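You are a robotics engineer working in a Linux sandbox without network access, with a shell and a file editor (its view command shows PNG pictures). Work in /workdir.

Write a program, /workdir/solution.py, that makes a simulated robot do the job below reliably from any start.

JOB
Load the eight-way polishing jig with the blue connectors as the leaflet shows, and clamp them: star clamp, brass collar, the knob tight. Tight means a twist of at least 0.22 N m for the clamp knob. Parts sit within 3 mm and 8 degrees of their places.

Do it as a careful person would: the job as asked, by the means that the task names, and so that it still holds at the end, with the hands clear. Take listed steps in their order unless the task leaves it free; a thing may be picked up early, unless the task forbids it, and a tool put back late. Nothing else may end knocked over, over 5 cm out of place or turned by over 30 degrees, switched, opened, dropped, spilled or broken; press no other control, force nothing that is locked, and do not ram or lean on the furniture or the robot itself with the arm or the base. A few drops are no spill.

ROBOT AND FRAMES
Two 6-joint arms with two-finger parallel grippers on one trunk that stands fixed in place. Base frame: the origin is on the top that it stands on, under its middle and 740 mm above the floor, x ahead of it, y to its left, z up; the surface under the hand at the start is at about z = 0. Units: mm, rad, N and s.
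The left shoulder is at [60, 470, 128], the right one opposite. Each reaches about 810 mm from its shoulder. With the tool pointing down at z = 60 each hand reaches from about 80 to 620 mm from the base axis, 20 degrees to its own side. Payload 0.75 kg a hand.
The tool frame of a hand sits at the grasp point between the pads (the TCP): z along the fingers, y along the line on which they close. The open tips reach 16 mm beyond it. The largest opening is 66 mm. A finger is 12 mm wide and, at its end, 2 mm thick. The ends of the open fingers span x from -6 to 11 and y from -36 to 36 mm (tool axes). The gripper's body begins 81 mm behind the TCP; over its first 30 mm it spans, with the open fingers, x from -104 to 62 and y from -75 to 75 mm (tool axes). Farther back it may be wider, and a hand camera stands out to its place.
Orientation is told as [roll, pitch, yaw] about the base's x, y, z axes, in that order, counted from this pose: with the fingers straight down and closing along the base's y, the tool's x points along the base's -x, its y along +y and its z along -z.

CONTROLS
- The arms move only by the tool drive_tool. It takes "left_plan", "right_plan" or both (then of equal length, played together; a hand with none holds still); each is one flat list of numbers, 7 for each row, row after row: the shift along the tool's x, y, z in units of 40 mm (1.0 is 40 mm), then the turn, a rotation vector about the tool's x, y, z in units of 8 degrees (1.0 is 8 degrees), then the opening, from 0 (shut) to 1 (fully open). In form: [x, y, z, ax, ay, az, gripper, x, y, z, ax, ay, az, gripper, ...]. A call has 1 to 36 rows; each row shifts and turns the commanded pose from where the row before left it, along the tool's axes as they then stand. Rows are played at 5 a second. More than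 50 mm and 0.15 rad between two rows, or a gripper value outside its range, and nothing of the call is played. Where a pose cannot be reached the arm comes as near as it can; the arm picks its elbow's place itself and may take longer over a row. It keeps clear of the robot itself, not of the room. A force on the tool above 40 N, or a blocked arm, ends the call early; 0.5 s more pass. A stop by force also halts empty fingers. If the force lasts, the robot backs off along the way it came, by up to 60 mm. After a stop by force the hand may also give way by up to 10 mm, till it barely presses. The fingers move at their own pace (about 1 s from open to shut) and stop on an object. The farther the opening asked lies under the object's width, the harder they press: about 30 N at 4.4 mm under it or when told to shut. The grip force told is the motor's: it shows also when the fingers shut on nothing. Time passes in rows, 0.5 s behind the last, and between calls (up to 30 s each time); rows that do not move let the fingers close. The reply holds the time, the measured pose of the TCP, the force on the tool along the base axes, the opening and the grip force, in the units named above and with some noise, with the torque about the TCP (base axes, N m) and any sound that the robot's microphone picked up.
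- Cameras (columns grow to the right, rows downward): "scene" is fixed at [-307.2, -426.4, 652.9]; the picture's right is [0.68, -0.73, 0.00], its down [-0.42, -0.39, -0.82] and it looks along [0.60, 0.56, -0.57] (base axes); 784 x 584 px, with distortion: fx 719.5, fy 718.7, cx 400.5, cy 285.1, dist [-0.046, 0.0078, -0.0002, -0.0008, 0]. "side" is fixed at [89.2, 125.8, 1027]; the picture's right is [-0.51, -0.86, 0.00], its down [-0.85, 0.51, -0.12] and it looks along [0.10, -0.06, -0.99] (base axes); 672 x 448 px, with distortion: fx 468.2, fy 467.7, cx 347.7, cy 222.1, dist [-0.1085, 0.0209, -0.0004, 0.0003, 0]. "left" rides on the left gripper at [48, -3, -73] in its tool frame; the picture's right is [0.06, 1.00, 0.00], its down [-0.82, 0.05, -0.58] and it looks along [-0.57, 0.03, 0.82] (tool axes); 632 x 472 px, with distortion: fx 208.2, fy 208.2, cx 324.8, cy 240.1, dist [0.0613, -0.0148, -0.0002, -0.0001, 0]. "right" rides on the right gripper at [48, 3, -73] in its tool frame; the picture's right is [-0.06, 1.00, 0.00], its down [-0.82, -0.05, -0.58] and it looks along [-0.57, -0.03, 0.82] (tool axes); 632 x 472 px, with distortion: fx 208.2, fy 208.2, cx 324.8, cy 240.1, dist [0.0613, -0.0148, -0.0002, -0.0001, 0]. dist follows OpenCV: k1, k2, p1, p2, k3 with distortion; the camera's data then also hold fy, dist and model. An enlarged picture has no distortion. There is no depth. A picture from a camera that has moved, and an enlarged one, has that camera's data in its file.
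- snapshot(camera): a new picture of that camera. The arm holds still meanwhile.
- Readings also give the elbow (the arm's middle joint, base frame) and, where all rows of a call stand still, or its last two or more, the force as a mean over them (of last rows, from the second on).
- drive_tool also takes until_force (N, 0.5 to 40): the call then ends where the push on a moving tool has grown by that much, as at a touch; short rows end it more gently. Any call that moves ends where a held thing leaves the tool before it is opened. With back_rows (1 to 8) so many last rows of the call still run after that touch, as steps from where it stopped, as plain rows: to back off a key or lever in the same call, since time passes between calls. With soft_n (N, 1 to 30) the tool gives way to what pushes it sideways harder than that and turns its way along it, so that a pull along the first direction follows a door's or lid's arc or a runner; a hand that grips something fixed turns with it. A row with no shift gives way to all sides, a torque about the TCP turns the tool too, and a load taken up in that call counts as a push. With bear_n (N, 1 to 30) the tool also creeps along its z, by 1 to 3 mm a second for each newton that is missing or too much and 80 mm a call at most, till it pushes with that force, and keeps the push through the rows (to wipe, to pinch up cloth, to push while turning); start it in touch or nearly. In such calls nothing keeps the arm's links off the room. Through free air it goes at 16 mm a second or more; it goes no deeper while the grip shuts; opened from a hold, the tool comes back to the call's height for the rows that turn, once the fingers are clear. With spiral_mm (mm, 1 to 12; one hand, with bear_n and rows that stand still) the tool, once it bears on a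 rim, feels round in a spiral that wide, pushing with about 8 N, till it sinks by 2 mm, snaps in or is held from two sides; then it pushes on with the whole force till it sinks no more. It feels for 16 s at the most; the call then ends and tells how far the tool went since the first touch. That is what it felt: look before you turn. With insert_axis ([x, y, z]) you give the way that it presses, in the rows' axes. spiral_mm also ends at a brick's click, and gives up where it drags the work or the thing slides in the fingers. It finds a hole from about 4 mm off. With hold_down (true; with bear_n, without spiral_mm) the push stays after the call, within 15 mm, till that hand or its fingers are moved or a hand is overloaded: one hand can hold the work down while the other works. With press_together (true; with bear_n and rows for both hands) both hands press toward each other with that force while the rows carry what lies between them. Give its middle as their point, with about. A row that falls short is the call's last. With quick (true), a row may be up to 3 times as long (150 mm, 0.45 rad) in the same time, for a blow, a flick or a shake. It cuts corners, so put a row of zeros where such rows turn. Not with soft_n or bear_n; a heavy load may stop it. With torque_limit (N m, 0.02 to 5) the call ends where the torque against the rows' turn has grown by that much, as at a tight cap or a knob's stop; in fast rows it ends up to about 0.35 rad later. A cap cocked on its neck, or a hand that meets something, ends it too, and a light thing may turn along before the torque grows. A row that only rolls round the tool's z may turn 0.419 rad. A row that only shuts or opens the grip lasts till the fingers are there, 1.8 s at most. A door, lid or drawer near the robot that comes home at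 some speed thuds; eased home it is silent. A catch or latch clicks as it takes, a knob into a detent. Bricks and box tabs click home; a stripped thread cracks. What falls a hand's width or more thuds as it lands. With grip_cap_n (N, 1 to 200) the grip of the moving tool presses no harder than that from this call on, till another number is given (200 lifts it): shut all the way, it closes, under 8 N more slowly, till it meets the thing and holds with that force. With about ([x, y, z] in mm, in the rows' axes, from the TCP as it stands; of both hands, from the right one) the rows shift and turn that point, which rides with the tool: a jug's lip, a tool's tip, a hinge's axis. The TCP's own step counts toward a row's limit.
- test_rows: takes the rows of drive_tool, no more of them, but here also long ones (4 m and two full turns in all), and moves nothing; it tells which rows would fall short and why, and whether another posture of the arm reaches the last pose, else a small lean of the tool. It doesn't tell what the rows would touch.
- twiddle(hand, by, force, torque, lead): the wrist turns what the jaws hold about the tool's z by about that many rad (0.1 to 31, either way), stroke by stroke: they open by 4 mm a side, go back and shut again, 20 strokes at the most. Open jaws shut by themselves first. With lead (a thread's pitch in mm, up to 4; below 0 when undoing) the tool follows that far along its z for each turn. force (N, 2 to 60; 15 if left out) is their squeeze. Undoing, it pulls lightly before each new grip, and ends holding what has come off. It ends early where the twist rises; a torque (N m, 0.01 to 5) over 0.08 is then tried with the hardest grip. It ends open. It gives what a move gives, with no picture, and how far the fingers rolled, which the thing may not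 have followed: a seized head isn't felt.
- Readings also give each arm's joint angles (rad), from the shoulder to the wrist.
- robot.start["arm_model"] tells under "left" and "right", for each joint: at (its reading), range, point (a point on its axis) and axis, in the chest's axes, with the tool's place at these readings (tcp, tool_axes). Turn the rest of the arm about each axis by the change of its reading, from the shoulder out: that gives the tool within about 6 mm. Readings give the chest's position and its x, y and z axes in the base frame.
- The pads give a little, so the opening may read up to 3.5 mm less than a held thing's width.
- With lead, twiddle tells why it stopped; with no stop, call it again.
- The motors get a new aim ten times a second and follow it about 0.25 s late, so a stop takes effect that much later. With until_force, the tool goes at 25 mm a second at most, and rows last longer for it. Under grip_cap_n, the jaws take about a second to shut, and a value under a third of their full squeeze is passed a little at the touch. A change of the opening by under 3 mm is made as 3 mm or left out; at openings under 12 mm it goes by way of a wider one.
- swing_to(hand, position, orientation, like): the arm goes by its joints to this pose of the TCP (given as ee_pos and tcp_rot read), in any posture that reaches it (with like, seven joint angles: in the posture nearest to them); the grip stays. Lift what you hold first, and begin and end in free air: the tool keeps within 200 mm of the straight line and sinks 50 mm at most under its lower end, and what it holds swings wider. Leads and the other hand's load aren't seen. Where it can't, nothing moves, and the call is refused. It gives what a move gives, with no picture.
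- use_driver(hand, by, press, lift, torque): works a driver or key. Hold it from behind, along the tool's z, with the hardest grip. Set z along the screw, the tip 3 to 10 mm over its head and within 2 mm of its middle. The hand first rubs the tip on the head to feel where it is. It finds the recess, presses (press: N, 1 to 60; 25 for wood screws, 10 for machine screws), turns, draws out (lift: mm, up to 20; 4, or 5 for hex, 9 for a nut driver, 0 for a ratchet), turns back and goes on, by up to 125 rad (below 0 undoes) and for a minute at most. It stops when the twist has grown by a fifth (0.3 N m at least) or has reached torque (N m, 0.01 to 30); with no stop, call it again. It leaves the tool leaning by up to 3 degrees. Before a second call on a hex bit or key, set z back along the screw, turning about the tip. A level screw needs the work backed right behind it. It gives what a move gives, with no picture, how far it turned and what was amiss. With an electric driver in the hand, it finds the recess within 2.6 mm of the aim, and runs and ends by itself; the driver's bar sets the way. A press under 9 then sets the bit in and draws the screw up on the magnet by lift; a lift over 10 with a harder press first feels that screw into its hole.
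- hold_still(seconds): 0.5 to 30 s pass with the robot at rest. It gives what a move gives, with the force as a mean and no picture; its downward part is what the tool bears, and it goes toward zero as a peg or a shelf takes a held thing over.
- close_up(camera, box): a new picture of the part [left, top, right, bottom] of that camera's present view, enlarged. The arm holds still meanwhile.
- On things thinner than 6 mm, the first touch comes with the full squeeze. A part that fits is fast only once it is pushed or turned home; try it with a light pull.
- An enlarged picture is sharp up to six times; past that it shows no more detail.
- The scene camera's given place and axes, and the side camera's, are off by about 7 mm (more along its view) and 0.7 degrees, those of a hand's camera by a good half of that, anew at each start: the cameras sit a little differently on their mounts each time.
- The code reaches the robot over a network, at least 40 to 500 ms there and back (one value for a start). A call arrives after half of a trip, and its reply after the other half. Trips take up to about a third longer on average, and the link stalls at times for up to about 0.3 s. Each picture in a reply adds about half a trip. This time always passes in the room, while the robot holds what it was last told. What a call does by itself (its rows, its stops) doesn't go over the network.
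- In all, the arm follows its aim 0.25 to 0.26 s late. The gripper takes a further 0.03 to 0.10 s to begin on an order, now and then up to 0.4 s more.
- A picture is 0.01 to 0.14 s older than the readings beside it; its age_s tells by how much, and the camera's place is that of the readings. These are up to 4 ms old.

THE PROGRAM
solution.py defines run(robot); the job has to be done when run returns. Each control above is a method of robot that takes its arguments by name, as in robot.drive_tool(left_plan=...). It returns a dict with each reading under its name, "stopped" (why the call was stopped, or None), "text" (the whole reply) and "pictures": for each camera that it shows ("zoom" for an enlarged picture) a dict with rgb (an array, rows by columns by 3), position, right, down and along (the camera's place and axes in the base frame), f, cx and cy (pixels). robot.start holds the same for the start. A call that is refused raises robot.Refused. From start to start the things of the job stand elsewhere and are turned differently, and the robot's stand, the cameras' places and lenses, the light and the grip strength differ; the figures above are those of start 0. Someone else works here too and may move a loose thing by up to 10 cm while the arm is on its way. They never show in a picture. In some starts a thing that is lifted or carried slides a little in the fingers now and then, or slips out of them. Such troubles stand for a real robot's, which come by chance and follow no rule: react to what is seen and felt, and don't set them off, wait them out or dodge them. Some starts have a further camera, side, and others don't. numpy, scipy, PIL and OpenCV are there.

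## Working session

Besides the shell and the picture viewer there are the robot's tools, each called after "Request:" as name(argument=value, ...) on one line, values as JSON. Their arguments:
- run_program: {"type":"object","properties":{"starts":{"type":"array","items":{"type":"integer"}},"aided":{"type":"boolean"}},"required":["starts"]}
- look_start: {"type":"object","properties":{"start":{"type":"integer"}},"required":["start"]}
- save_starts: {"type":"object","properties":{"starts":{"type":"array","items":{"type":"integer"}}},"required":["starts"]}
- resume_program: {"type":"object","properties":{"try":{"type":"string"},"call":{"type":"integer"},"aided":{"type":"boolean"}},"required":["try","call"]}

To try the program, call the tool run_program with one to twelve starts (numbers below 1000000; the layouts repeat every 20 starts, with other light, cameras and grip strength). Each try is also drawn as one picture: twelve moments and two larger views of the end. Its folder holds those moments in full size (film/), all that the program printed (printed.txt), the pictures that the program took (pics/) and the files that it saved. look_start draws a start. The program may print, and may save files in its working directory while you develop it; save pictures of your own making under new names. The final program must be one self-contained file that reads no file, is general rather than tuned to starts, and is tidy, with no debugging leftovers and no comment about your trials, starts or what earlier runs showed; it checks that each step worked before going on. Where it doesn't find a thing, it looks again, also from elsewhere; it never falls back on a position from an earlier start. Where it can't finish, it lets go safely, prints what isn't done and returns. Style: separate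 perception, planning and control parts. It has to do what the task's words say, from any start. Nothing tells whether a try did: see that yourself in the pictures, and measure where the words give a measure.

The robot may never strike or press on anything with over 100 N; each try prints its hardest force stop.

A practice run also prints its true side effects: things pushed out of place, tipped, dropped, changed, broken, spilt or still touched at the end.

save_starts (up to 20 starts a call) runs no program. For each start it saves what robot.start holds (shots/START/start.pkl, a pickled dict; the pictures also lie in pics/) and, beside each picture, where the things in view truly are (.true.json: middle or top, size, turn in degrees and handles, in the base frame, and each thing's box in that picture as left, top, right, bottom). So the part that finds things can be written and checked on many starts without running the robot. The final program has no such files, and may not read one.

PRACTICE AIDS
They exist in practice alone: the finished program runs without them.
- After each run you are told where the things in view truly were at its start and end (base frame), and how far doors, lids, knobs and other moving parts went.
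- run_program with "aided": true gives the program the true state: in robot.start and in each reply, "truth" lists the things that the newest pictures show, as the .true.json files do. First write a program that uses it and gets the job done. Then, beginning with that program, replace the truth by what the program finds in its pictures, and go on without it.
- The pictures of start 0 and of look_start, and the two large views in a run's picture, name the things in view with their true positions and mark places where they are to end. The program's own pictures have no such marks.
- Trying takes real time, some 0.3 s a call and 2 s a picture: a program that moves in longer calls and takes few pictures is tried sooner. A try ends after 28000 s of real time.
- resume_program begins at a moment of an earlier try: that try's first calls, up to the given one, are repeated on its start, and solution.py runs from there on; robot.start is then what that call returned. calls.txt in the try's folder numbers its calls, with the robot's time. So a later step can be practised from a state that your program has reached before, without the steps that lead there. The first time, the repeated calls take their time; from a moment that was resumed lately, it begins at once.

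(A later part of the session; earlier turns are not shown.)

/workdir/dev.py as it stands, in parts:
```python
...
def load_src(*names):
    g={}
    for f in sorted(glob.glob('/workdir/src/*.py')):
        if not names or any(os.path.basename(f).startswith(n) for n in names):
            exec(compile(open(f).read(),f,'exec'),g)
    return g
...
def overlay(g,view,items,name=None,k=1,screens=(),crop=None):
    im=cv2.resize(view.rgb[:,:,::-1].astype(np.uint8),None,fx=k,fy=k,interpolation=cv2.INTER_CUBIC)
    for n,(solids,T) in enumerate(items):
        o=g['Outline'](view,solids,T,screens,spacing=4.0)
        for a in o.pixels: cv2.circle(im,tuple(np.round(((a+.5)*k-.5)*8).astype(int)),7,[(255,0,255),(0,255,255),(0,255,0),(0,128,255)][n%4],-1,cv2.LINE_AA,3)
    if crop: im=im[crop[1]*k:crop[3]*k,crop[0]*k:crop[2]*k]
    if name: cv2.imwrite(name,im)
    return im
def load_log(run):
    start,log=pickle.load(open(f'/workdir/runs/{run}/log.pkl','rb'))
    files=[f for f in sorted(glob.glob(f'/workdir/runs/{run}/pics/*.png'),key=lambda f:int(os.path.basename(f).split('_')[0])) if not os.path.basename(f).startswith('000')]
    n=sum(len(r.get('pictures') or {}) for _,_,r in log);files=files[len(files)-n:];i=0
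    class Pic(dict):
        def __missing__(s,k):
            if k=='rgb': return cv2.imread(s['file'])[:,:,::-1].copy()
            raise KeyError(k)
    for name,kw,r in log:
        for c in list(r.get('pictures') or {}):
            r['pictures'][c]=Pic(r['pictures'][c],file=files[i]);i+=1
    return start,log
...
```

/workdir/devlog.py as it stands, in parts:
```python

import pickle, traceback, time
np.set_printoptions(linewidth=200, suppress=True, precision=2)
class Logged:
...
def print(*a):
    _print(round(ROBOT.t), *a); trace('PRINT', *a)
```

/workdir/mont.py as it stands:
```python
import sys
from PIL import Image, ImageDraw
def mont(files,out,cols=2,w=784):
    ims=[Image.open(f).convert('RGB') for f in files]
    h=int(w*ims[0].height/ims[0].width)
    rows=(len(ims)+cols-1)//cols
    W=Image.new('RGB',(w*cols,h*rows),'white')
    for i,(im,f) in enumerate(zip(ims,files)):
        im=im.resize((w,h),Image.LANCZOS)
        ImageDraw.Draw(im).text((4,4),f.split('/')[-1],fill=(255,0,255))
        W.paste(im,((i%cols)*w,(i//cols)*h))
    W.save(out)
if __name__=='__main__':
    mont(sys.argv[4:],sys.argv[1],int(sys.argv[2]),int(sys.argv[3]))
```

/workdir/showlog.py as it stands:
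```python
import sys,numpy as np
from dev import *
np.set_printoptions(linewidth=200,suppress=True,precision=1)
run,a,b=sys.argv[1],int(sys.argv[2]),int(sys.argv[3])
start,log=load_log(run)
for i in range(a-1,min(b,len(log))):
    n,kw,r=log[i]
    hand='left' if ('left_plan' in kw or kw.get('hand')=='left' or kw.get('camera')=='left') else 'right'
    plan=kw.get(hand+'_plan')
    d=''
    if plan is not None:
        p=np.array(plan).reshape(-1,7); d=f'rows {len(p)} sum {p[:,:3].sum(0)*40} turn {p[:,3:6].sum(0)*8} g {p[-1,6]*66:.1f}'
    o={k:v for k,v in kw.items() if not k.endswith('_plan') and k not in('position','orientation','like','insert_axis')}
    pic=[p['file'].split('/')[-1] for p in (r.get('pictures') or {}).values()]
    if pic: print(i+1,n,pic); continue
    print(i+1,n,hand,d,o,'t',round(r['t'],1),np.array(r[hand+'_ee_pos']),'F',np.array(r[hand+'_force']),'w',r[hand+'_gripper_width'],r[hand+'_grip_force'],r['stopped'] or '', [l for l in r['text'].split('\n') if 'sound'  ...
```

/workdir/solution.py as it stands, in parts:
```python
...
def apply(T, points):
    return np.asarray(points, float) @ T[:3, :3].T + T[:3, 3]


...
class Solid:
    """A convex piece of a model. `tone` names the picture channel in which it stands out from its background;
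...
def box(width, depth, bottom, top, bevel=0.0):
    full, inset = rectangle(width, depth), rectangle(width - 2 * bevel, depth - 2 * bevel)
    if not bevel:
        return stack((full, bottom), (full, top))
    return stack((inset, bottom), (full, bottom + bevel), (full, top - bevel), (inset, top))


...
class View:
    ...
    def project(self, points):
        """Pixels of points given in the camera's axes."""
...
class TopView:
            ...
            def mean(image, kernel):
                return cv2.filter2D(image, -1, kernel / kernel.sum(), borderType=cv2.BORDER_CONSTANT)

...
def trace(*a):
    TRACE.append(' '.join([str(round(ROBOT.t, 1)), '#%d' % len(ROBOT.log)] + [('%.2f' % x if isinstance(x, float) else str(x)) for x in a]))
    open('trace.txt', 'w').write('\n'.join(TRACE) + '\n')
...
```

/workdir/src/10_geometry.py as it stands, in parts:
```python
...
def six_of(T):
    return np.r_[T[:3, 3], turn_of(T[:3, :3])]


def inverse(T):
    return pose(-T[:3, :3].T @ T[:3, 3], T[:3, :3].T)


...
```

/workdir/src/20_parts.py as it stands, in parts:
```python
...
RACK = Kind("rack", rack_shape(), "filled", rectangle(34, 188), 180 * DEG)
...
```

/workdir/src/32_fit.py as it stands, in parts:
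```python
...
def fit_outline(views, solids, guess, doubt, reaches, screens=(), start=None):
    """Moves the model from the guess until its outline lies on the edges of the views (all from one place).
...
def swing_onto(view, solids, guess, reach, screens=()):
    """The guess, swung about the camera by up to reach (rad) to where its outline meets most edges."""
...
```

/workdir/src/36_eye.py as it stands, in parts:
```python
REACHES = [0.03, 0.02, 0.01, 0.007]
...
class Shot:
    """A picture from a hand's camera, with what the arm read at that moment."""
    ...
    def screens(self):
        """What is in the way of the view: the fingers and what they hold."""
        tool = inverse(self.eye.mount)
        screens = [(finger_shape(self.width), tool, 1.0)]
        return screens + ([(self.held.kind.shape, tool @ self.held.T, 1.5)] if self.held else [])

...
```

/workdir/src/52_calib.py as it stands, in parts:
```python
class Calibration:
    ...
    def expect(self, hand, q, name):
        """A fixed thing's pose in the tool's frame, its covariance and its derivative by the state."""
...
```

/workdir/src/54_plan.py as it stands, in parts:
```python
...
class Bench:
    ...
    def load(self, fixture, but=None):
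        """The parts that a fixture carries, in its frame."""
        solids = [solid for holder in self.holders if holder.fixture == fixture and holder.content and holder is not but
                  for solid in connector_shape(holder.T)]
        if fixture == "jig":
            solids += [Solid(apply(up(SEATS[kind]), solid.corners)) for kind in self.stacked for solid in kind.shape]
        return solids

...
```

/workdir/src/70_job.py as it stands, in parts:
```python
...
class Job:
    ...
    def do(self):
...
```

```bash
cd /workdir && tail -32 runs/021_start3/trace.txt | cut -c1-160; echo; grep -n -B12 -A6 "come to rest" runs/021_start5/trace.txt | cut -c1-160; grep -A200 "fetch star" runs/021_start5/trace.txt | grep -v "align" | cut -c1-200; grep -i "stop" runs/021_start5/calls.txt | head
```

```text
242.2 #125 align [-0.27 -0.27 -2.1 ] [-0.05  0.06 -0.14]
245.4 #127 foot [-1.03  0.08  5.04] [ 0.03  0.2  -0.26] [-1.  -1.6  6.9]
247.8 #129 foot [-1.05  0.06  4.85] [ 0.07  0.16 -0.35] [-2.8 -1.8  6.1]
263.5 #131 foot [ 2.13  1.   -0.28] [0.02 1.19 1.23] [-0.2  1.   0.5]
266.1 #133 let go 12.90 [252.92  68.13  51.63]
269.0 #136 stands 0.71 41 [-0.04  0.51  0.04] [-0.26  0.36 -0.08] blue
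269.0 #136 plan right 24.00 rack 2 [ 190.86 -175.14] 7
277.7 #138 align [-0.64 -1.8  -1.46] [ 0.35 -0.04 -0.36]
280.1 #140 align [-1.2  -0.34  1.29] [0.12 0.06 0.34]
283.0 #143 align [-0.75  0.04 -1.77] [-0.28  0.14  0.11]
289.4 #148 held blue connector 0.45 61 0.65 86 [-1.38 -0.15  0.4   0.    0.03 -0.  ] [-2.87  0.01 -1.39  0.01 -0.06  0.  ]
300.4 #151 held blue connector 0.69 91 0.70 96 [ 0.47  0.12  0.09  0.   -0.02 -0.01] [ 1.49  0.09  1.27  0.    0.07 -0.03]
300.4 #152 align [0.32 0.54 2.62] [ 0.33 -1.6  -0.66]
303.2 #154 align [ 1.19 -0.67 -1.81] [-0.19  0.09  0.35]
306.0 #156 align [-1.46  0.54  0.58] [ 0.07 -0.08 -0.02]
308.4 #158 align [ 1.55 -0.04  0.27] [ 0.14  0.4  -0.09]
310.8 #160 align [ 0.67 -0.58 -0.65] [-0.01 -0.39  0.32]
314.0 #162 foot [-1.49  0.93 -0.66] [ 0.25 -0.09  0.29] [1.7 1.8 8.6]
316.6 #164 let go 12.90 [282.85  75.01  50.55]
319.5 #167 stands 0.73 54 [0.04 0.77 0.18] [-0.05 -0.08  0.11] blue
319.5 #167 plan left 24.00 rack 1 [182.32 382.58] 0
336.2 #171 align [2.05 4.83 1.18] [ 0.64 -0.32 -0.21]
338.5 #174 PRINT Trying again: the rack 1 is not seen
342.9 #176 plan left 24.00 rack 1 [182.57 382.89] 0
346.4 #179 PRINT Trying again: the rack 1 is not seen
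350.8 #181 plan left 24.00 rack 1 [182.57 382.89] 0
354.2 #184 PRINT Trying again: the rack 1 is not seen
358.6 #186 plan left 24.00 rack 1 [182.57 382.89] 0
361.6 #189 PRINT Trying again: the rack 1 is not seen
365.9 #191 plan left 24.00 rack 1 [182.57 382.89] 0
369.1 #194 PRINT Trying again: the rack 1 is not seen
373.4 #196 PRINT Not done: a step failed again and again

22-148.7 #71 align [-2.87  0.97  0.64] [-0.41  0.3  -0.05]
23-151.0 #73 align [-0.92  0.35  1.94] [ 0.19 -0.14 -0.13]
24-153.7 #76 align [-0.74  1.33 -0.87] [-0.35  0.   -0.06]
25-156.0 #78 align [ 1.16 -1.68 -2.44] [0.24 0.17 0.09]
26-158.3 #80 align [ 0.19 -0.31  0.61] [-0.16 -0.11 -0.06]
27-164.3 #85 held blue connector 0.64 75 0.64 72 [-0.67  0.02  0.1  -0.    0.02 -0.  ] [-1.29  0.04 -0.64 -0.   -0.02 -0.  ]
28-170.4 #87 held blue connector 0.61 71 0.60 70 [ 0.01 -0.   -0.04  0.    0.01  0.01] [ 0.4  -0.05  0.42  0.    0.03  0.  ]
29-170.4 #88 align [1.15 1.59 5.37] [-0.14 -0.01  1.09]
30-173.3 #90 align [-1.16 -0.76 -1.56] [-0.21  0.28  0.17]
31-175.6 #92 align [1.33 0.78 1.52] [ 0.09 -0.06 -0.3 ]
32-177.9 #94 align [-1.34 -0.33  1.44] [-0.09 -0.17  0.11]
33-180.2 #96 align [2.39 0.5  4.43] [-0.01 -0.16  0.16]
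34:180.2 #96 PRINT Trying again: the right hand does not come to rest at its place
35-186.6 #100 held blue connector 0.52 61 0.65 71 [-0.01  0.01 -0.   -0.    0.    0.  ] [-1.15  0.14 -1.48 -0.   -0.08  0.01]
36-186.6 #101 align [ 1.48  0.5  -1.81] [ 1.   -4.53  0.06]
37-189.3 #103 align [ 1.5  -0.55  3.51] [-0.22 -0.42  0.17]
38-191.9 #105 align [-1.02 -0.92 -5.36] [-0.02  0.53  0.08]
39-194.2 #107 align [ 0.89 -0.79 -0.26] [ 0.28  0.16 -0.22]
40-196.5 #109 align [-0.32  0.65  0.65] [-0.06 -0.01 -0.09]
484.8 #303 fetch star clamp {'right': 10100.0, 'left': np.float64(0.27041364744019786)} {'right': 10000.0, 'left': np.float64(0.26915240346104846)}
489.0 #305 loose star clamp 0.83 121 [109.28 135.34   0.41  -0.     0.     0.67]
492.3 #307 loose star clamp 0.92 170 [108.96 135.96  -0.81   0.     0.     0.67]
495.4 #309 loose star clamp 0.92 183 [109.87 135.78  -0.72   0.01   0.     0.67]
499.5 #312 held star clamp 0.89 300 0.89 301 [-0.04 -0.23 -0.4  -0.   -0.   -0.  ] [-0.04 -0.23 -0.41 -0.   -0.   -0.  ]
504.7 #314 held star clamp 0.85 285 0.85 284 [-0.03  0.09 -0.    0.01 -0.    0.  ] [-0.03  0.09 -0.    0.01 -0.    0.  ]
518.8 #323 foot [ 0.09  0.29 20.28] [ 0.11  0.18 -0.15] [ 1.1 -2.7  4.3]
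522.4 #325 foot [0.02 0.21 7.97] [ 0.09  0.25 -0.18] [ 0.3 -3.6  4.4]
525.1 #327 foot [ 0.31 -0.05 -0.13] [ 0.3   0.12 -0.16] [ 0.9 -2.6  6.4]
528.0 #329 let go 42.30 [308.6  148.8   79.69]
531.9 #330 fetch brass collar {'right': np.float64(100.21293088187487), 'left': np.float64(10000.26909935509)} {'right': 10000.0, 'left': np.float64(0.26909935508991206)}
540.3 #333 loose brass collar 0.68 23 [ 323.83 -167.6    -0.5    -0.      0.     -0.01]
542.8 #335 loose brass collar 0.00 0 [ 323.83 -167.6    -0.5    -0.      0.     -0.01]
542.8 #335 PRINT Trying again: the brass collar is no longer where it was
550.9 #339 candidates brass collar [(0.8, [323.0, -76.0])]
550.9 #339 fetch brass collar {'right': np.float64(100.0182515398687), 'left': np.float64(10000.26909935509)} {'right': 10000.0, 'left': np.float64(0.26909935508991206)}
554.7 #341 loose brass collar 0.71 24 [322.55 -74.    -0.81  -0.     0.     0.  ]
557.3 #343 loose brass collar 0.88 57 [322.11 -74.21  -0.23   0.    -0.     0.01]
559.5 #345 loose brass collar 0.96 46 [322.05 -74.89  -0.32   0.     0.     0.03]
561.8 #347 loose brass collar 0.96 46 [322.17 -75.48  -0.69  -0.     0.     0.05]
564.0 #349 loose brass collar 0.93 43 [322.52 -74.41  -0.7    0.    -0.     0.04]
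566.6 #351 loose brass collar 0.93 65 [322.7  -75.38   0.4    0.    -0.     0.05]
571.0 #354 held brass collar 0.72 102 0.73 102 [-0.15  0.09  0.5   0.02  0.01  0.  ] [-0.19  0.02  0.62  0.01  0.01  0.02]
584.2 #358 let go 44.70 [139.32 -41.24  17.6 ]
586.6 #359 fetch brass collar {'right': np.float64(100.62583032295245), 'left': np.float64(0.9114211416359217)} {'right': 10000.0, 'left': np.float64(0.26909935508991206)}
598.5 #362 loose brass collar 0.85 29 [134.27 -42.63   0.76  -0.    -0.    -1.04]
601.5 #364 loose brass collar 0.85 58 [135.5  -41.54   0.94   0.    -0.    -1.07]
603.7 #366 loose brass collar 0.81 55 [134.86 -41.6    1.3   -0.    -0.    -1.07]
605.9 #368 loose brass collar 0.85 58 [134.88 -41.58   1.2    0.     0.    -1.06]
608.3 #370 loose brass collar 0.81 55 [134.91 -41.06   0.89   0.     0.    -1.05]
610.9 #372 loose brass collar 0.81 57 [134.92 -41.53   0.93  -0.    -0.    -1.04]
615.0 #375 held brass collar 0.77 110 0.77 110 [ 1.04 -0.58  0.11 -0.   -0.02 -0.  ] [ 1.05 -0.59  0.09 -0.01 -0.03 -0.  ]
620.2 #377 held brass collar 0.69 95 0.72 99 [ 0.02 -0.12 -0.35 -0.    0.   -0.  ] [ 0.12 -0.16 -0.48 -0.01 -0.01 -0.01]
629.5 #384 foot [ 0.09  0.24 -0.49] [-0.08 -0.06 -0.15] [ 2.1 -3.8  8.5]
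632.3 #386 let go 45.60 [309.27 148.02  98.65]
635.0 #387 fetch clamp knob {'right': np.float64(100.01361910249176), 'left': np.float64(0.3058834876768468)} {'right': 10000.0, 'left': np.float64(0.26911469451676184)}
638.3 #389 loose clamp knob 0.69 27 [164.66  22.06   0.86  -0.    -0.    -0.19]
641.2 #391 loose clamp knob 0.86 56 [164.75  23.47   1.47   0.    -0.    -0.19]
643.5 #393 loose clamp knob 0.86 56 [164.75  23.91   1.34   0.    -0.    -0.19]
645.7 #395 loose clamp knob 0.86 56 [165.41  23.78   1.67  -0.    -0.    -0.19]
648.6 #397 loose clamp knob 0.72 53 [165.07  23.79   0.73   0.     0.    -0.19]
652.7 #400 held clamp knob 0.66 127 0.65 124 [-0.06 -0.22  0.26 -0.   -0.    0.  ] [-0.07 -0.16  0.3   0.    0.    0.01]
661.1 #402 held clamp knob 0.46 89 0.49 94 [-0.27 -0.05 -0.3  -0.01  0.03  0.07] [-0.   -0.06 -0.43 -0.    0.    0.09]
669.5 #409 foot [ 0.99 -0.12  9.81] [ 0.16  0.36 -0.16] [-1.5  0.9 13. ]
673.5 #412 foot [2.05 0.75 9.64] [  2.73   1.64 -79.73] [-2.4  2.4 -2.9]
677.7 #416 regrip [ 0.06 -0.93 -9.25] [ 1.36 -0.22 -0.  ]
680.0 #418 regrip [ 1.07  1.86 -5.57] [-0.17 -0.93  0.  ]
682.4 #420 regrip [-0.55 -1.65  1.38] [-0.11  0.1  -0.  ]
693.7 #424 stroke 0.09 0.07
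699.1 #427 regrip [ 0.29 -0.51  1.  ] [0.18 0.39 0.  ]
708.4 #430 stroke 0.11 0.05
713.5 #433 regrip [1.08 0.01 2.1 ] [0.28 0.56 0.  ]
722.9 #436 stroke 0.07 0.02
727.9 #439 regrip [ 0.05 -0.12  2.61] [0.48 0.34 0.  ]
737.2 #442 stroke 0.01 0.04
742.3 #445 regrip [ 0.12 -0.22  3.27] [0.32 0.44 0.  ]
744.7 #447 regrip [-0.04  0.8  -5.11] [-0.29 -0.4   0.  ]
747.0 #449 regrip [-0.23  0.74 -0.08] [ 0.06 -0.07 -0.  ]
756.2 #452 stroke 0.11 0.02
762.1 #455 regrip [ 0.24 -0.38  3.26] [0.18 0.3  0.  ]
764.5 #457 regrip [-0.71  1.43 -3.33] [-0.27 -0.41  0.  ]
766.9 #459 regrip [ 1.4  -0.24 -0.22] [ 0.02 -0.23 -0.  ]
776.3 #462 stroke 0.03 0.10
782.2 #465 regrip [ 1.23 -1.7   3.36] [0.51 0.3  0.  ]
784.5 #467 regrip [-0.67  1.54 -3.22] [-0.48 -0.34  0.  ]
787.1 #469 regrip [-0.01  0.81 -1.22] [ 0.16 -0.07 -0.  ]
796.3 #472 stroke 0.06 0.06
802.2 #475 regrip [ 0.42 -0.64  2.69] [0.31 0.4  0.  ]
808.1 #479 twist 0.04 0.05 1.91
809.4 #480 twist 0.19 0.05 1.88
810.6 #481 twist 0.31 0.05 1.85
812.9 #483 let go 49.80 [306.33 149.22 112.1 ]
815.9 #484 PRINT The knob took a twist of 0.31 N m.
```

```bash
cd /workdir && python3 showlog.py 021_start5 1 500 | grep -i "stopped" | cut -c1-330; python3 showlog.py 021_start5 407 422 | cut -c1-200; python3 showlog.py 021_start3 168 174 | cut -c1-200; head -8 runs/021_start3/trace.txt | cut -c1-200
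```

```text
245 drive_tool left rows 3 sum [0. 0. 0.] turn [0. 0. 0.] g 0.0 {'bear_n': 4, 'spiral_mm': 4} t 402.9 [329.7 176.1  53. ] F [-3.6  2.6  0.1] w 8.1 24.1 stopped in row 3 (left hand): it sank and bears again, or is held from two sides; the commanded pose is now the measured one 
411 drive_tool left rows 33 sum [0. 0. 0.] turn [  0.   0. 300.] g 0.0 {'torque_limit': 0.2} t 673.5 [306.5 152.9 123.3] F [-2.4  2.4 -2.9] w 35.4 23.8 stopped in row 11 (left hand): the force on the tool passed its limit at 40 N (the readings are from after the stop); the commanded pose is now the measured one 
478 drive_tool left rows 29 sum [0. 0. 0.] turn [  0.    0.  291.4] g 0.0 {'torque_limit': 0.15} t 806.9 [307.5 152.8 111.3] F [ 1.  -1.2 -0.2] w 34.8 23.4 stopped in row 4 (left hand): the torque grew by the amount asked; the commanded pose is now the measured one 
407 snapshot ['450_left.png']
408 drive_tool left rows 10 sum [0. 0. 0.] turn [0. 0. 0.] g 0.0 {'bear_n': 4} t 669.5 [306.9 154.3 123.5] F [-1.5  0.9 13. ] w 35.7 23.6  
409 snapshot ['452_left.png']
410 swing_to left  {'hand': 'left'} t 670.8 [306.9 154.2 123.4] F [ 6.9 -7.8  2.9] w 35.7 23.7  
411 drive_tool left rows 33 sum [0. 0. 0.] turn [  0.   0. 300.] g 0.0 {'torque_limit': 0.2} t 673.5 [306.5 152.9 123.3] F [-2.4  2.4 -2.9] w 35.4 23.8 stopped in row 11 (left hand): the force on the 
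412 snapshot ['455_left.png']
413 swing_to left  {'hand': 'left'} t 674.6 [306.9 152.8 123.3] F [ 5.8 -6.7  1.4] w 35.1 24.3  
414 drive_tool left rows 3 sum [0. 0. 0.] turn [0. 0. 0.] g 48.0 {} t 676.1 [306.7 152.7 123.3] F [ 1.8 -1.9 -0.4] w 48.3 0.1  
415 drive_tool left rows 5 sum [0. 0. 0.] turn [  0.    0.  -80.5] g 48.0 {} t 677.7 [307.2 153.8 123.3] F [ 1.3 -2.7 -0.3] w 48.3 0.0  
416 snapshot ['459_left.png']
417 drive_tool left rows 7 sum [0.4 0.6 9.2] turn [ 1.4 -0.1  0. ] g 48.0 {} t 680.0 [306.2 150.7 119.8] F [ 2.1 -1.4  4.7] w 48.3 0.1  
418 snapshot ['461_left.png']
419 drive_tool left rows 7 sum [-1.9 -1.2  5.5] turn [-0.1 -0.9  0. ] g 48.0 {} t 682.4 [307.6 154.3 112.7] F [-1.6  2.   2.8] w 48.3 0.0  
420 snapshot ['463_left.png']
421 drive_tool left rows 7 sum [ 0.8  0.9 -1.5] turn [-0.1  0.1 -0. ] g 48.0 {} t 684.8 [307.2 152.3 115.5] F [-0.8  1.3  2.8] w 48.3 0.0  
422 drive_tool left rows 3 sum [0. 0. 0.] turn [0. 0. 0.] g 0.0 {} t 686.2 [306.9 152.2 115.3] F [ 3.8 -4.8  7.7] w 34.8 23.8  
168 drive_tool right rows 27 sum [ 380.9  -68.6 -196.4] turn [ 23.6  18.2 135.9] g 13.0 {} t 326.7 [ 255.3 -483.7  215.6] F [ 0.1  0.6 -6. ] w 12.9 0.0  
169 drive_tool left rows 36 sum [-24.4 -44.3 140.8] turn [ 18.5   0.7 177.4] g 17.0 {} t 334.7 [191.4 362.9  97.5] F [0.6 0.  4.7] w 17.0 0.1  
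170 drive_tool left rows 4 sum [ 1.1 -4.2  8.7] turn [ 0.8 -1.  -0.3] g 17.0 {} t 336.2 [188.9 366.8  88.9] F [ 0.7 -0.9  5.1] w 17.0 0.1  
171 snapshot ['201_left.png']
172 drive_tool left rows 7 sum [ 1.4 -4.6 -2. ] turn [ 0.7 -0.3 -0.2] g 17.0 {} t 338.5 [191.4 372.5  89.2] F [ 1.2 -1.   5.6] w 17.0 0.2  
173 snapshot ['203_left.png']
174 snapshot ['204_left.png']
32.2 #20 candidates jig [(0.7, [245.0, 73.0]), (0.69, [233.0, 86.0]), (0.68, [253.0, 74.0]), (0.15, [501.0, -55.0])]
32.2 #20 candidates rack [(0.87, [185.0, 317.0]), (0.81, [191.0, -115.0]), (0.64, [184.0, 317.0]), (0.64, [185.0, 317.0])]
62.6 #29 contents rack 1 ['blue', 'blue', 'other', 'blue', 'blue']
81.7 #39 contents rack 2 ['blue', 'blue', 'blue', 'other', 'blue']
81.7 #39 candidates star clamp [(0.88, [310.0, 242.0]), (0.55, [309.0, 241.0]), (0.52, [309.0, 247.0]), (0.09, [310.0, -394.0])]
81.7 #39 candidates brass collar [(0.54, [63.0, -189.0])]
81.7 #39 candidates clamp knob [(0.94, [347.0, -126.0]), (0.89, [346.0, -125.0]), (0.7, [348.0, -123.0]), (0.17, [309.0, 48.0])]
81.7 #39 plan left 24.00 rack 2 [188.45 -47.68] 4
```

```bash
cd /workdir && python3 mont.py /tmp/m.png 2 632 runs/021_start3/pics/201_left.png runs/021_start3/pics/203_left.png runs/021_start5/pics/452_left.png runs/021_start5/pics/455_left.png
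```

```text
(no output)
```

View /tmp/m.png

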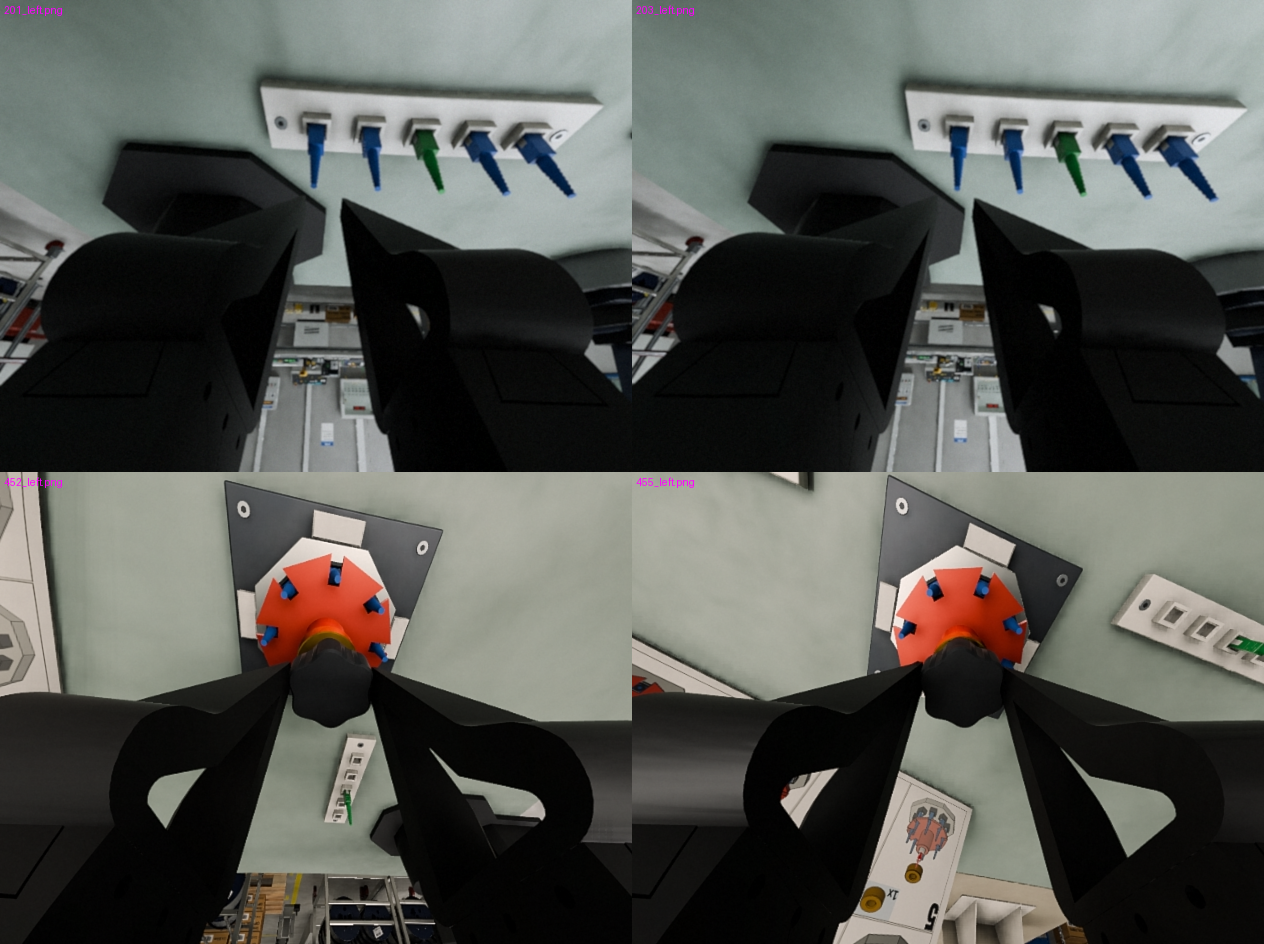

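```bash
cd /workdir && for r in 0 22; do grep -A30 "held clamp knob" runs/021_start$r/trace.txt | grep -v "regrip" | head -12 | cut -c1-170; grep "twist" runs/021_start$r/trace.txt; done
cat > replay.py <<'EOF'
"""Replays a logged run through the current src (same calls assumed) up to a call number; returns the Job."""
import sys,numpy as np
from dev import *
np.set_printoptions(linewidth=200,suppress=True,precision=2)
class Stop(BaseException): pass
class Replay:
    class Refused(Exception): pass
    def __init__(s,run,stop):
        s.start,s.log=load_log(run); s.n=0; s.stop=stop; s.t=0
    def __getattr__(s,name):
        def call(**kw):
            if s.n>=min(s.stop,len(s.log)): raise Stop()
            n,k,r=s.log[s.n]; s.n+=1
            if n!=name: print('DIVERGES at',s.n,n,name); raise Stop()
            return r
        return call
def replay(run,stop,verbose=False,source=None):
    g={}
    if source: exec(compile(open(source).read().split('\nimport pickle, traceback')[0],source,'exec'),g)
    else: g=load_src()
    R=Replay(run,stop)
    g['trace']=(lambda *a:print('#%d'%R.n,*a)) if verbose else (lambda *a:None)
    job=g['Job'](R)
    try: job.do()
    except Stop: pass
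    return g,job,R
EOF
ls runs/021_start3/ | head; cat > t10.py <<'EOF'
from replay import *
g,job,R=replay('021_start3',172)
globals().update(g)
h=job.hands['left'];b=job.bench
for n in (171,173):
    h.arm.reply=R.log[n-2][2]
    shot=Shot(h.eye,R.log[n-1][2]['pictures']['left'])
    e,d,_=b.calibration.expect('left',shot.joints,'rack 1')
    guess=inverse(h.eye.mount)@e; scr=shot.screens()+[(b.load('rack 1'),guess,1.0)]
    print(np.sqrt(np.diag(d)))
    for reach in(0.04,0.15):
        st=swing_onto(shot.view,RACK.shape,guess,reach,scr)
        f=fit_outline([shot.view],RACK.shape,guess,2*d,REACHES,scr,st); print(n,f.support,f.count,six_of(inverse(guess)@f.T))
    overlay(g,shot.view,[(RACK.shape,guess),(RACK.shape,f.T)],f'/tmp/o{n}.png',3,scr,[240,60,632,220])
EOF
python3 t10.py && python3 mont.py /tmp/m.png 1 1176 /tmp/o171.png /tmp/o173.png
```

```text
558.6 #355 held clamp knob 0.70 118 0.72 122 [ 0.76  0.39  1.39  0.   -0.03 -0.  ] [ 0.48  0.26  1.65 -0.   -0.01 -0.  ]
566.4 #357 held clamp knob 0.54 92 0.51 87 [-0.21 -0.16  0.34 -0.01  0.01 -0.  ] [-0.32 -0.23  0.45 -0.01  0.02 -0.  ]
566.4 #358 align [0.68 1.7  4.32] [-0.14 -0.37  0.05]
569.1 #360 align [-0.38  0.25 -2.11] [-0.09  0.    0.03]
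571.9 #362 foot [-1.55 -0.5   8.28] [-0.32  0.17  0.06] [-0.6 -0.5  6.6]
580.1 #365 foot [-0.01 -0.56  7.89] [ 0.72  0.36 60.46] [ -6.7 -12.8  -7.7]
600.1 #376 stroke 0.05 0.06
619.3 #386 stroke 0.06 0.07
638.3 #396 stroke 0.03 0.03
657.2 #406 stroke 0.01 0.06
676.4 #416 stroke 0.08 0.05
693.1 #424 stroke 0.06 0.11
704.8 #431 twist 0.02 0.06 -1.81
706.0 #432 twist 0.32 0.06 -1.80
712.0 #435 PRINT The knob took a twist of 0.32 N m.
672.6 #336 held clamp knob 0.64 123 0.62 121 [ 0.3  -0.01  0.9  -0.01  0.    0.  ] [0.09 0.14 1.12 0.   0.02 0.  ]
685.7 #340 let go 48.70 [164.02 -10.77  25.03]
688.6 #341 fetch clamp knob {'right': np.float64(100.06691383011253), 'left': np.float64(0.37098144556600077)} {'right': 10000.0, 'left': np.float64(0.30742788104312113)}
698.7 #344 loose clamp knob 0.57 23 [164.65 -12.79   0.44  -0.     0.     2.1 ]
701.9 #346 loose clamp knob 0.84 56 [164.57 -11.08   2.8   -0.     0.     2.09]
701.9 #346 align [-1.08  0.52  4.12] [ 0.   -0.35  0.49]
704.8 #348 loose clamp knob 0.88 56 [164.82 -10.92   3.    -0.    -0.     2.09]
704.8 #348 align [-0.24 -0.02 -0.95] [ 0.03  0.28 -0.28]
708.3 #350 loose clamp knob 0.81 58 [164.9  -10.84   2.16   0.    -0.     2.09]
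713.3 #353 held clamp knob 0.69 116 0.66 112 [-0.14  0.11  0.28 -0.01  0.    0.01] [-0.05  0.08  0.36 -0.01 -0.    0.01]
723.6 #356 held clamp knob 0.53 89 0.53 90 [ 0.04  0.03 -0.11  0.   -0.01 -0.01] [-0.03  0.04 -0.22 -0.   -0.01 -0.  ]
723.6 #357 align [-0.71  0.03  0.85] [-0.15  0.13 -0.05]
877.5 #424 twist 0.04 0.05 1.91
879.0 #425 twist 0.17 0.05 1.88
880.5 #426 twist 0.18 0.05 1.84
881.9 #427 twist 0.28 0.05 1.81
883.4 #428 twist 0.32 0.05 1.77
889.9 #431 PRINT The knob took a twist of 0.32 N m.
calls.txt
film
film.png
log.pkl
pics
printed.txt
solution.py
trace.txt
[0.79 0.77 0.62 0.   0.   0.  ]
171 0.5063291139240507 80 [ 0.14 -0.16  0.65 -0.    0.   -0.  ]
171 0.5094339622641509 81 [ 0.15 -0.16  0.66 -0.    0.   -0.  ]
[0.8  0.77 0.62 0.   0.   0.  ]
173 0.4444444444444444 68 [-0.72  0.27  0.44 -0.    0.   -0.  ]
173 0.4444444444444444 68 [-0.72  0.27  0.44 -0.    0.   -0.  ]
```

View /tmp/m.png

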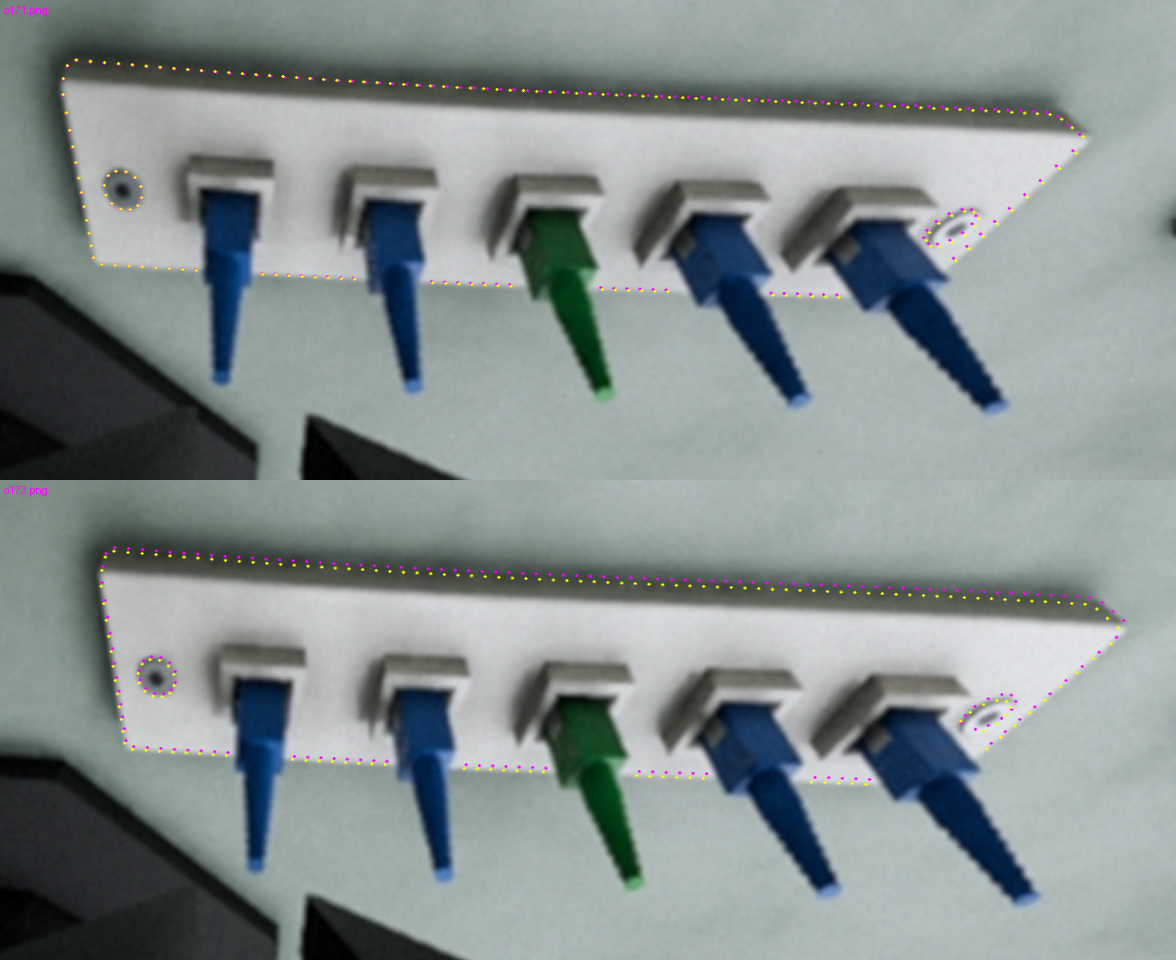

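```bash
cd /workdir && cat > t11.py <<'EOF'
import replay as rp
from replay import *
import sys
def go(run):
    g={}
    src=f'/workdir/runs/{run}/solution.py'
    exec(compile(open(src).read().split('\nimport pickle, traceback')[0],src,'exec'),g)
    globals().update(g)
    top=[Solid(box(33.6,187.8,9.7,10),'light'),Solid(box(33.4,187.6,0,9.7))]+RACK.shape[1:]
    out=[]; old=Shot.sight
    def sight(self,name,shape,others=(),reach=0.04):
        eye=self.eye
        e,d,_=eye.calibration.expect(eye.hand,self.joints,name)
        guess=inverse(eye.mount)@e; scr=self.screens()+[(others,guess,1.0)]
        row=[]
        for sh in ((shape,top) if name!='jig' else (shape,)):
            f=fit_outline([self.view],sh,guess,2*d,REACHES,scr,swing_onto(self.view,sh,guess,reach,scr))
            row+=[f.support,f.count,*(inverse(guess)@f.T)[:3,3]]
        out.append((name!='jig',row))
        return old(self,name,shape,others,reach)
    Shot.sight=sight
    R=Replay(run,10000); g['trace']=lambda *a:None; g['print']=lambda *a:None
    try: g['Job'](R).do()
    except (Stop,Exception): pass
    r=np.array([o[1] for o in out if o[0]]); j=np.array([o[1] for o in out if not o[0]])
    print(run,'rack old',np.percentile(r[:,0],[0,10,50]),'new',np.percentile(r[:,5],[0,10,50]),r[:,6].min(),'diff',(r[:,7:]-r[:,2:5]).mean(0),(r[:,7:]-r[:,2:5]).std(0),'sd',r[3:,2:5].std(0),r[3:,7:].std(0),'jig',np.percentile(j[:,0],[0,10,50]),j[:,1].min(),j[6:,2:].std(0))
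for run in sys.argv[1:]: go(run)
EOF
(python3 t11.py 021_start0 021_start3 & python3 t11.py 021_start22 021_start5; wait)
```

```text
021_start0 rack old [0.56 0.61 0.74] new [0.51 0.59 0.66] 47.0 diff [-2.09 -0.02  0.11] [0.99 0.21 0.33] sd [0.99 0.43 0.33] [0.49 0.56 0.36] jig [0.65 0.76 0.88] 21.0 [0.37 0.48 0.46]
021_start3 rack old [0.43 0.45 0.85] new [0.52 0.6  0.67] 35.0 diff [-0.29  0.17  0.06] [1.47 0.39 0.57] sd [0.38 0.46 0.59] [1.41 0.5  0.74] jig [0.   0.61 0.73] 0.0 [0.68 0.33 0.77]
021_start22 rack old [0.58 0.61 0.81] new [0.54 0.57 0.66] 46.0 diff [-1.93  0.01 -0.07] [1.32 0.27 0.49] sd [0.82 0.44 0.45] [1.07 0.6  0.38] jig [0.55 0.63 0.84] 24.0 [0.53 0.48 0.6 ]
021_start5 rack old [0.55 0.61 0.83] new [0.52 0.6  0.66] 32.0 diff [-2.09 -0.11 -0.08] [1.   0.38 0.39] sd [0.84 0.28 0.57] [0.74 0.43 0.6 ] jig [0.68 0.74 0.85] 28.0 [0.57 0.62 0.7 ]
```

```bash
cd /workdir && cat > t12.py <<'EOF'
from replay import *
k=0
for run,n,hand,name in (('021_start0',0,'right','rack 2'),('021_start5',0,'right','rack 2')):
    start,log=load_log(run)
    tr=[l for l in open(f'runs/{run}/trace.txt') if ' align' in l]
    pl=[int(l.split()[1][1:]) for l in open(f'runs/{run}/trace.txt') if 'plan right' in l][0]
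    n=[int(l.split()[1][1:]) for l in tr if int(l.split()[1][1:])>pl][0]
    g,job,R=replay(run,n-1,source=f'runs/{run}/solution.py'); globals().update(g)
    h=job.hands[hand];b=job.bench
    shot=Shot(h.eye,R.log[n-1][2]['pictures'][hand])
    e,d,_=b.calibration.expect(hand,shot.joints,name)
    guess=inverse(h.eye.mount)@e; scr=shot.screens()+[(b.load(name),guess,1.0)]
    top=[Solid(box(33.6,187.8,9.7,10),'light'),Solid(box(33.4,187.6,0,9.7))]+RACK.shape[1:]
    fs=[fit_outline([shot.view],sh,guess,2*d,REACHES,scr,swing_onto(shot.view,sh,guess,.04,scr)) for sh in(RACK.shape,top)]
    print([(f.support,six_of(inverse(guess)@f.T)) for f in fs])
    px=shot.view.project(apply(guess,RACK.shape[0].corners)); lo=np.maximum(px.min(0)-10,0).astype(int); hi=(px.max(0)+10).astype(int)
    overlay(g,shot.view,[(RACK.shape+b.load(name),fs[0].T),(top+b.load(name),fs[1].T)],f'/tmp/o{k}.png',4,shot.screens(),[lo[0],lo[1],hi[0],lo[1]+130]); k+=1
EOF
python3 t12.py && python3 mont.py /tmp/m.png 1 1400 /tmp/o0.png /tmp/o1.png
```

```text
[(np.float64(0.8758169934640523), array([ 0.65, -0.56,  0.13,  0.  ,  0.  , -0.  ])), (np.float64(0.6158940397350994), array([-1.36, -0.61,  0.53, -0.  , -0.  , -0.  ]))]
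[(0.0, array([0., 0., 0., 0., 0., 0.])), (0.0, array([0., 0., 0., 0., 0., 0.]))]Traceback (most recent call last):
  File "/workdir/t12.py", line 17, in <module>
    overlay(g,shot.view,[(RACK.shape+b.load(name),fs[0].T),(top+b.load(name),fs[1].T)],f'/tmp/o{k}.png',4,shot.screens(),[lo[0],lo[1],hi[0],lo[1]+130]); k+=1
    ~~~~~~~^^^^^^^^^^^^^^^^^^^^^^^^^^^^^^^^^^^^^^^^^^^^^^^^^^^^^^^^^^^^^^^^^^^^^^^^^^^^^^^^^^^^^^^^^^^^^^^^^^^^^^^^^^^^^^^^^^^^^^^^^^^^^^^^^^^^^^^^^^^^
  File "/workdir/dev.py", line 20, in overlay
    if name: cv2.imwrite(name,im)
             ~~~~~~~~~~~^^^^^^^^^
cv2.error: OpenCV(4.12.0) /io/opencv/modules/imgcodecs/src/loadsave.cpp:1146: error: (-215:Assertion failed) !_img.empty() in function 'imwrite'
```

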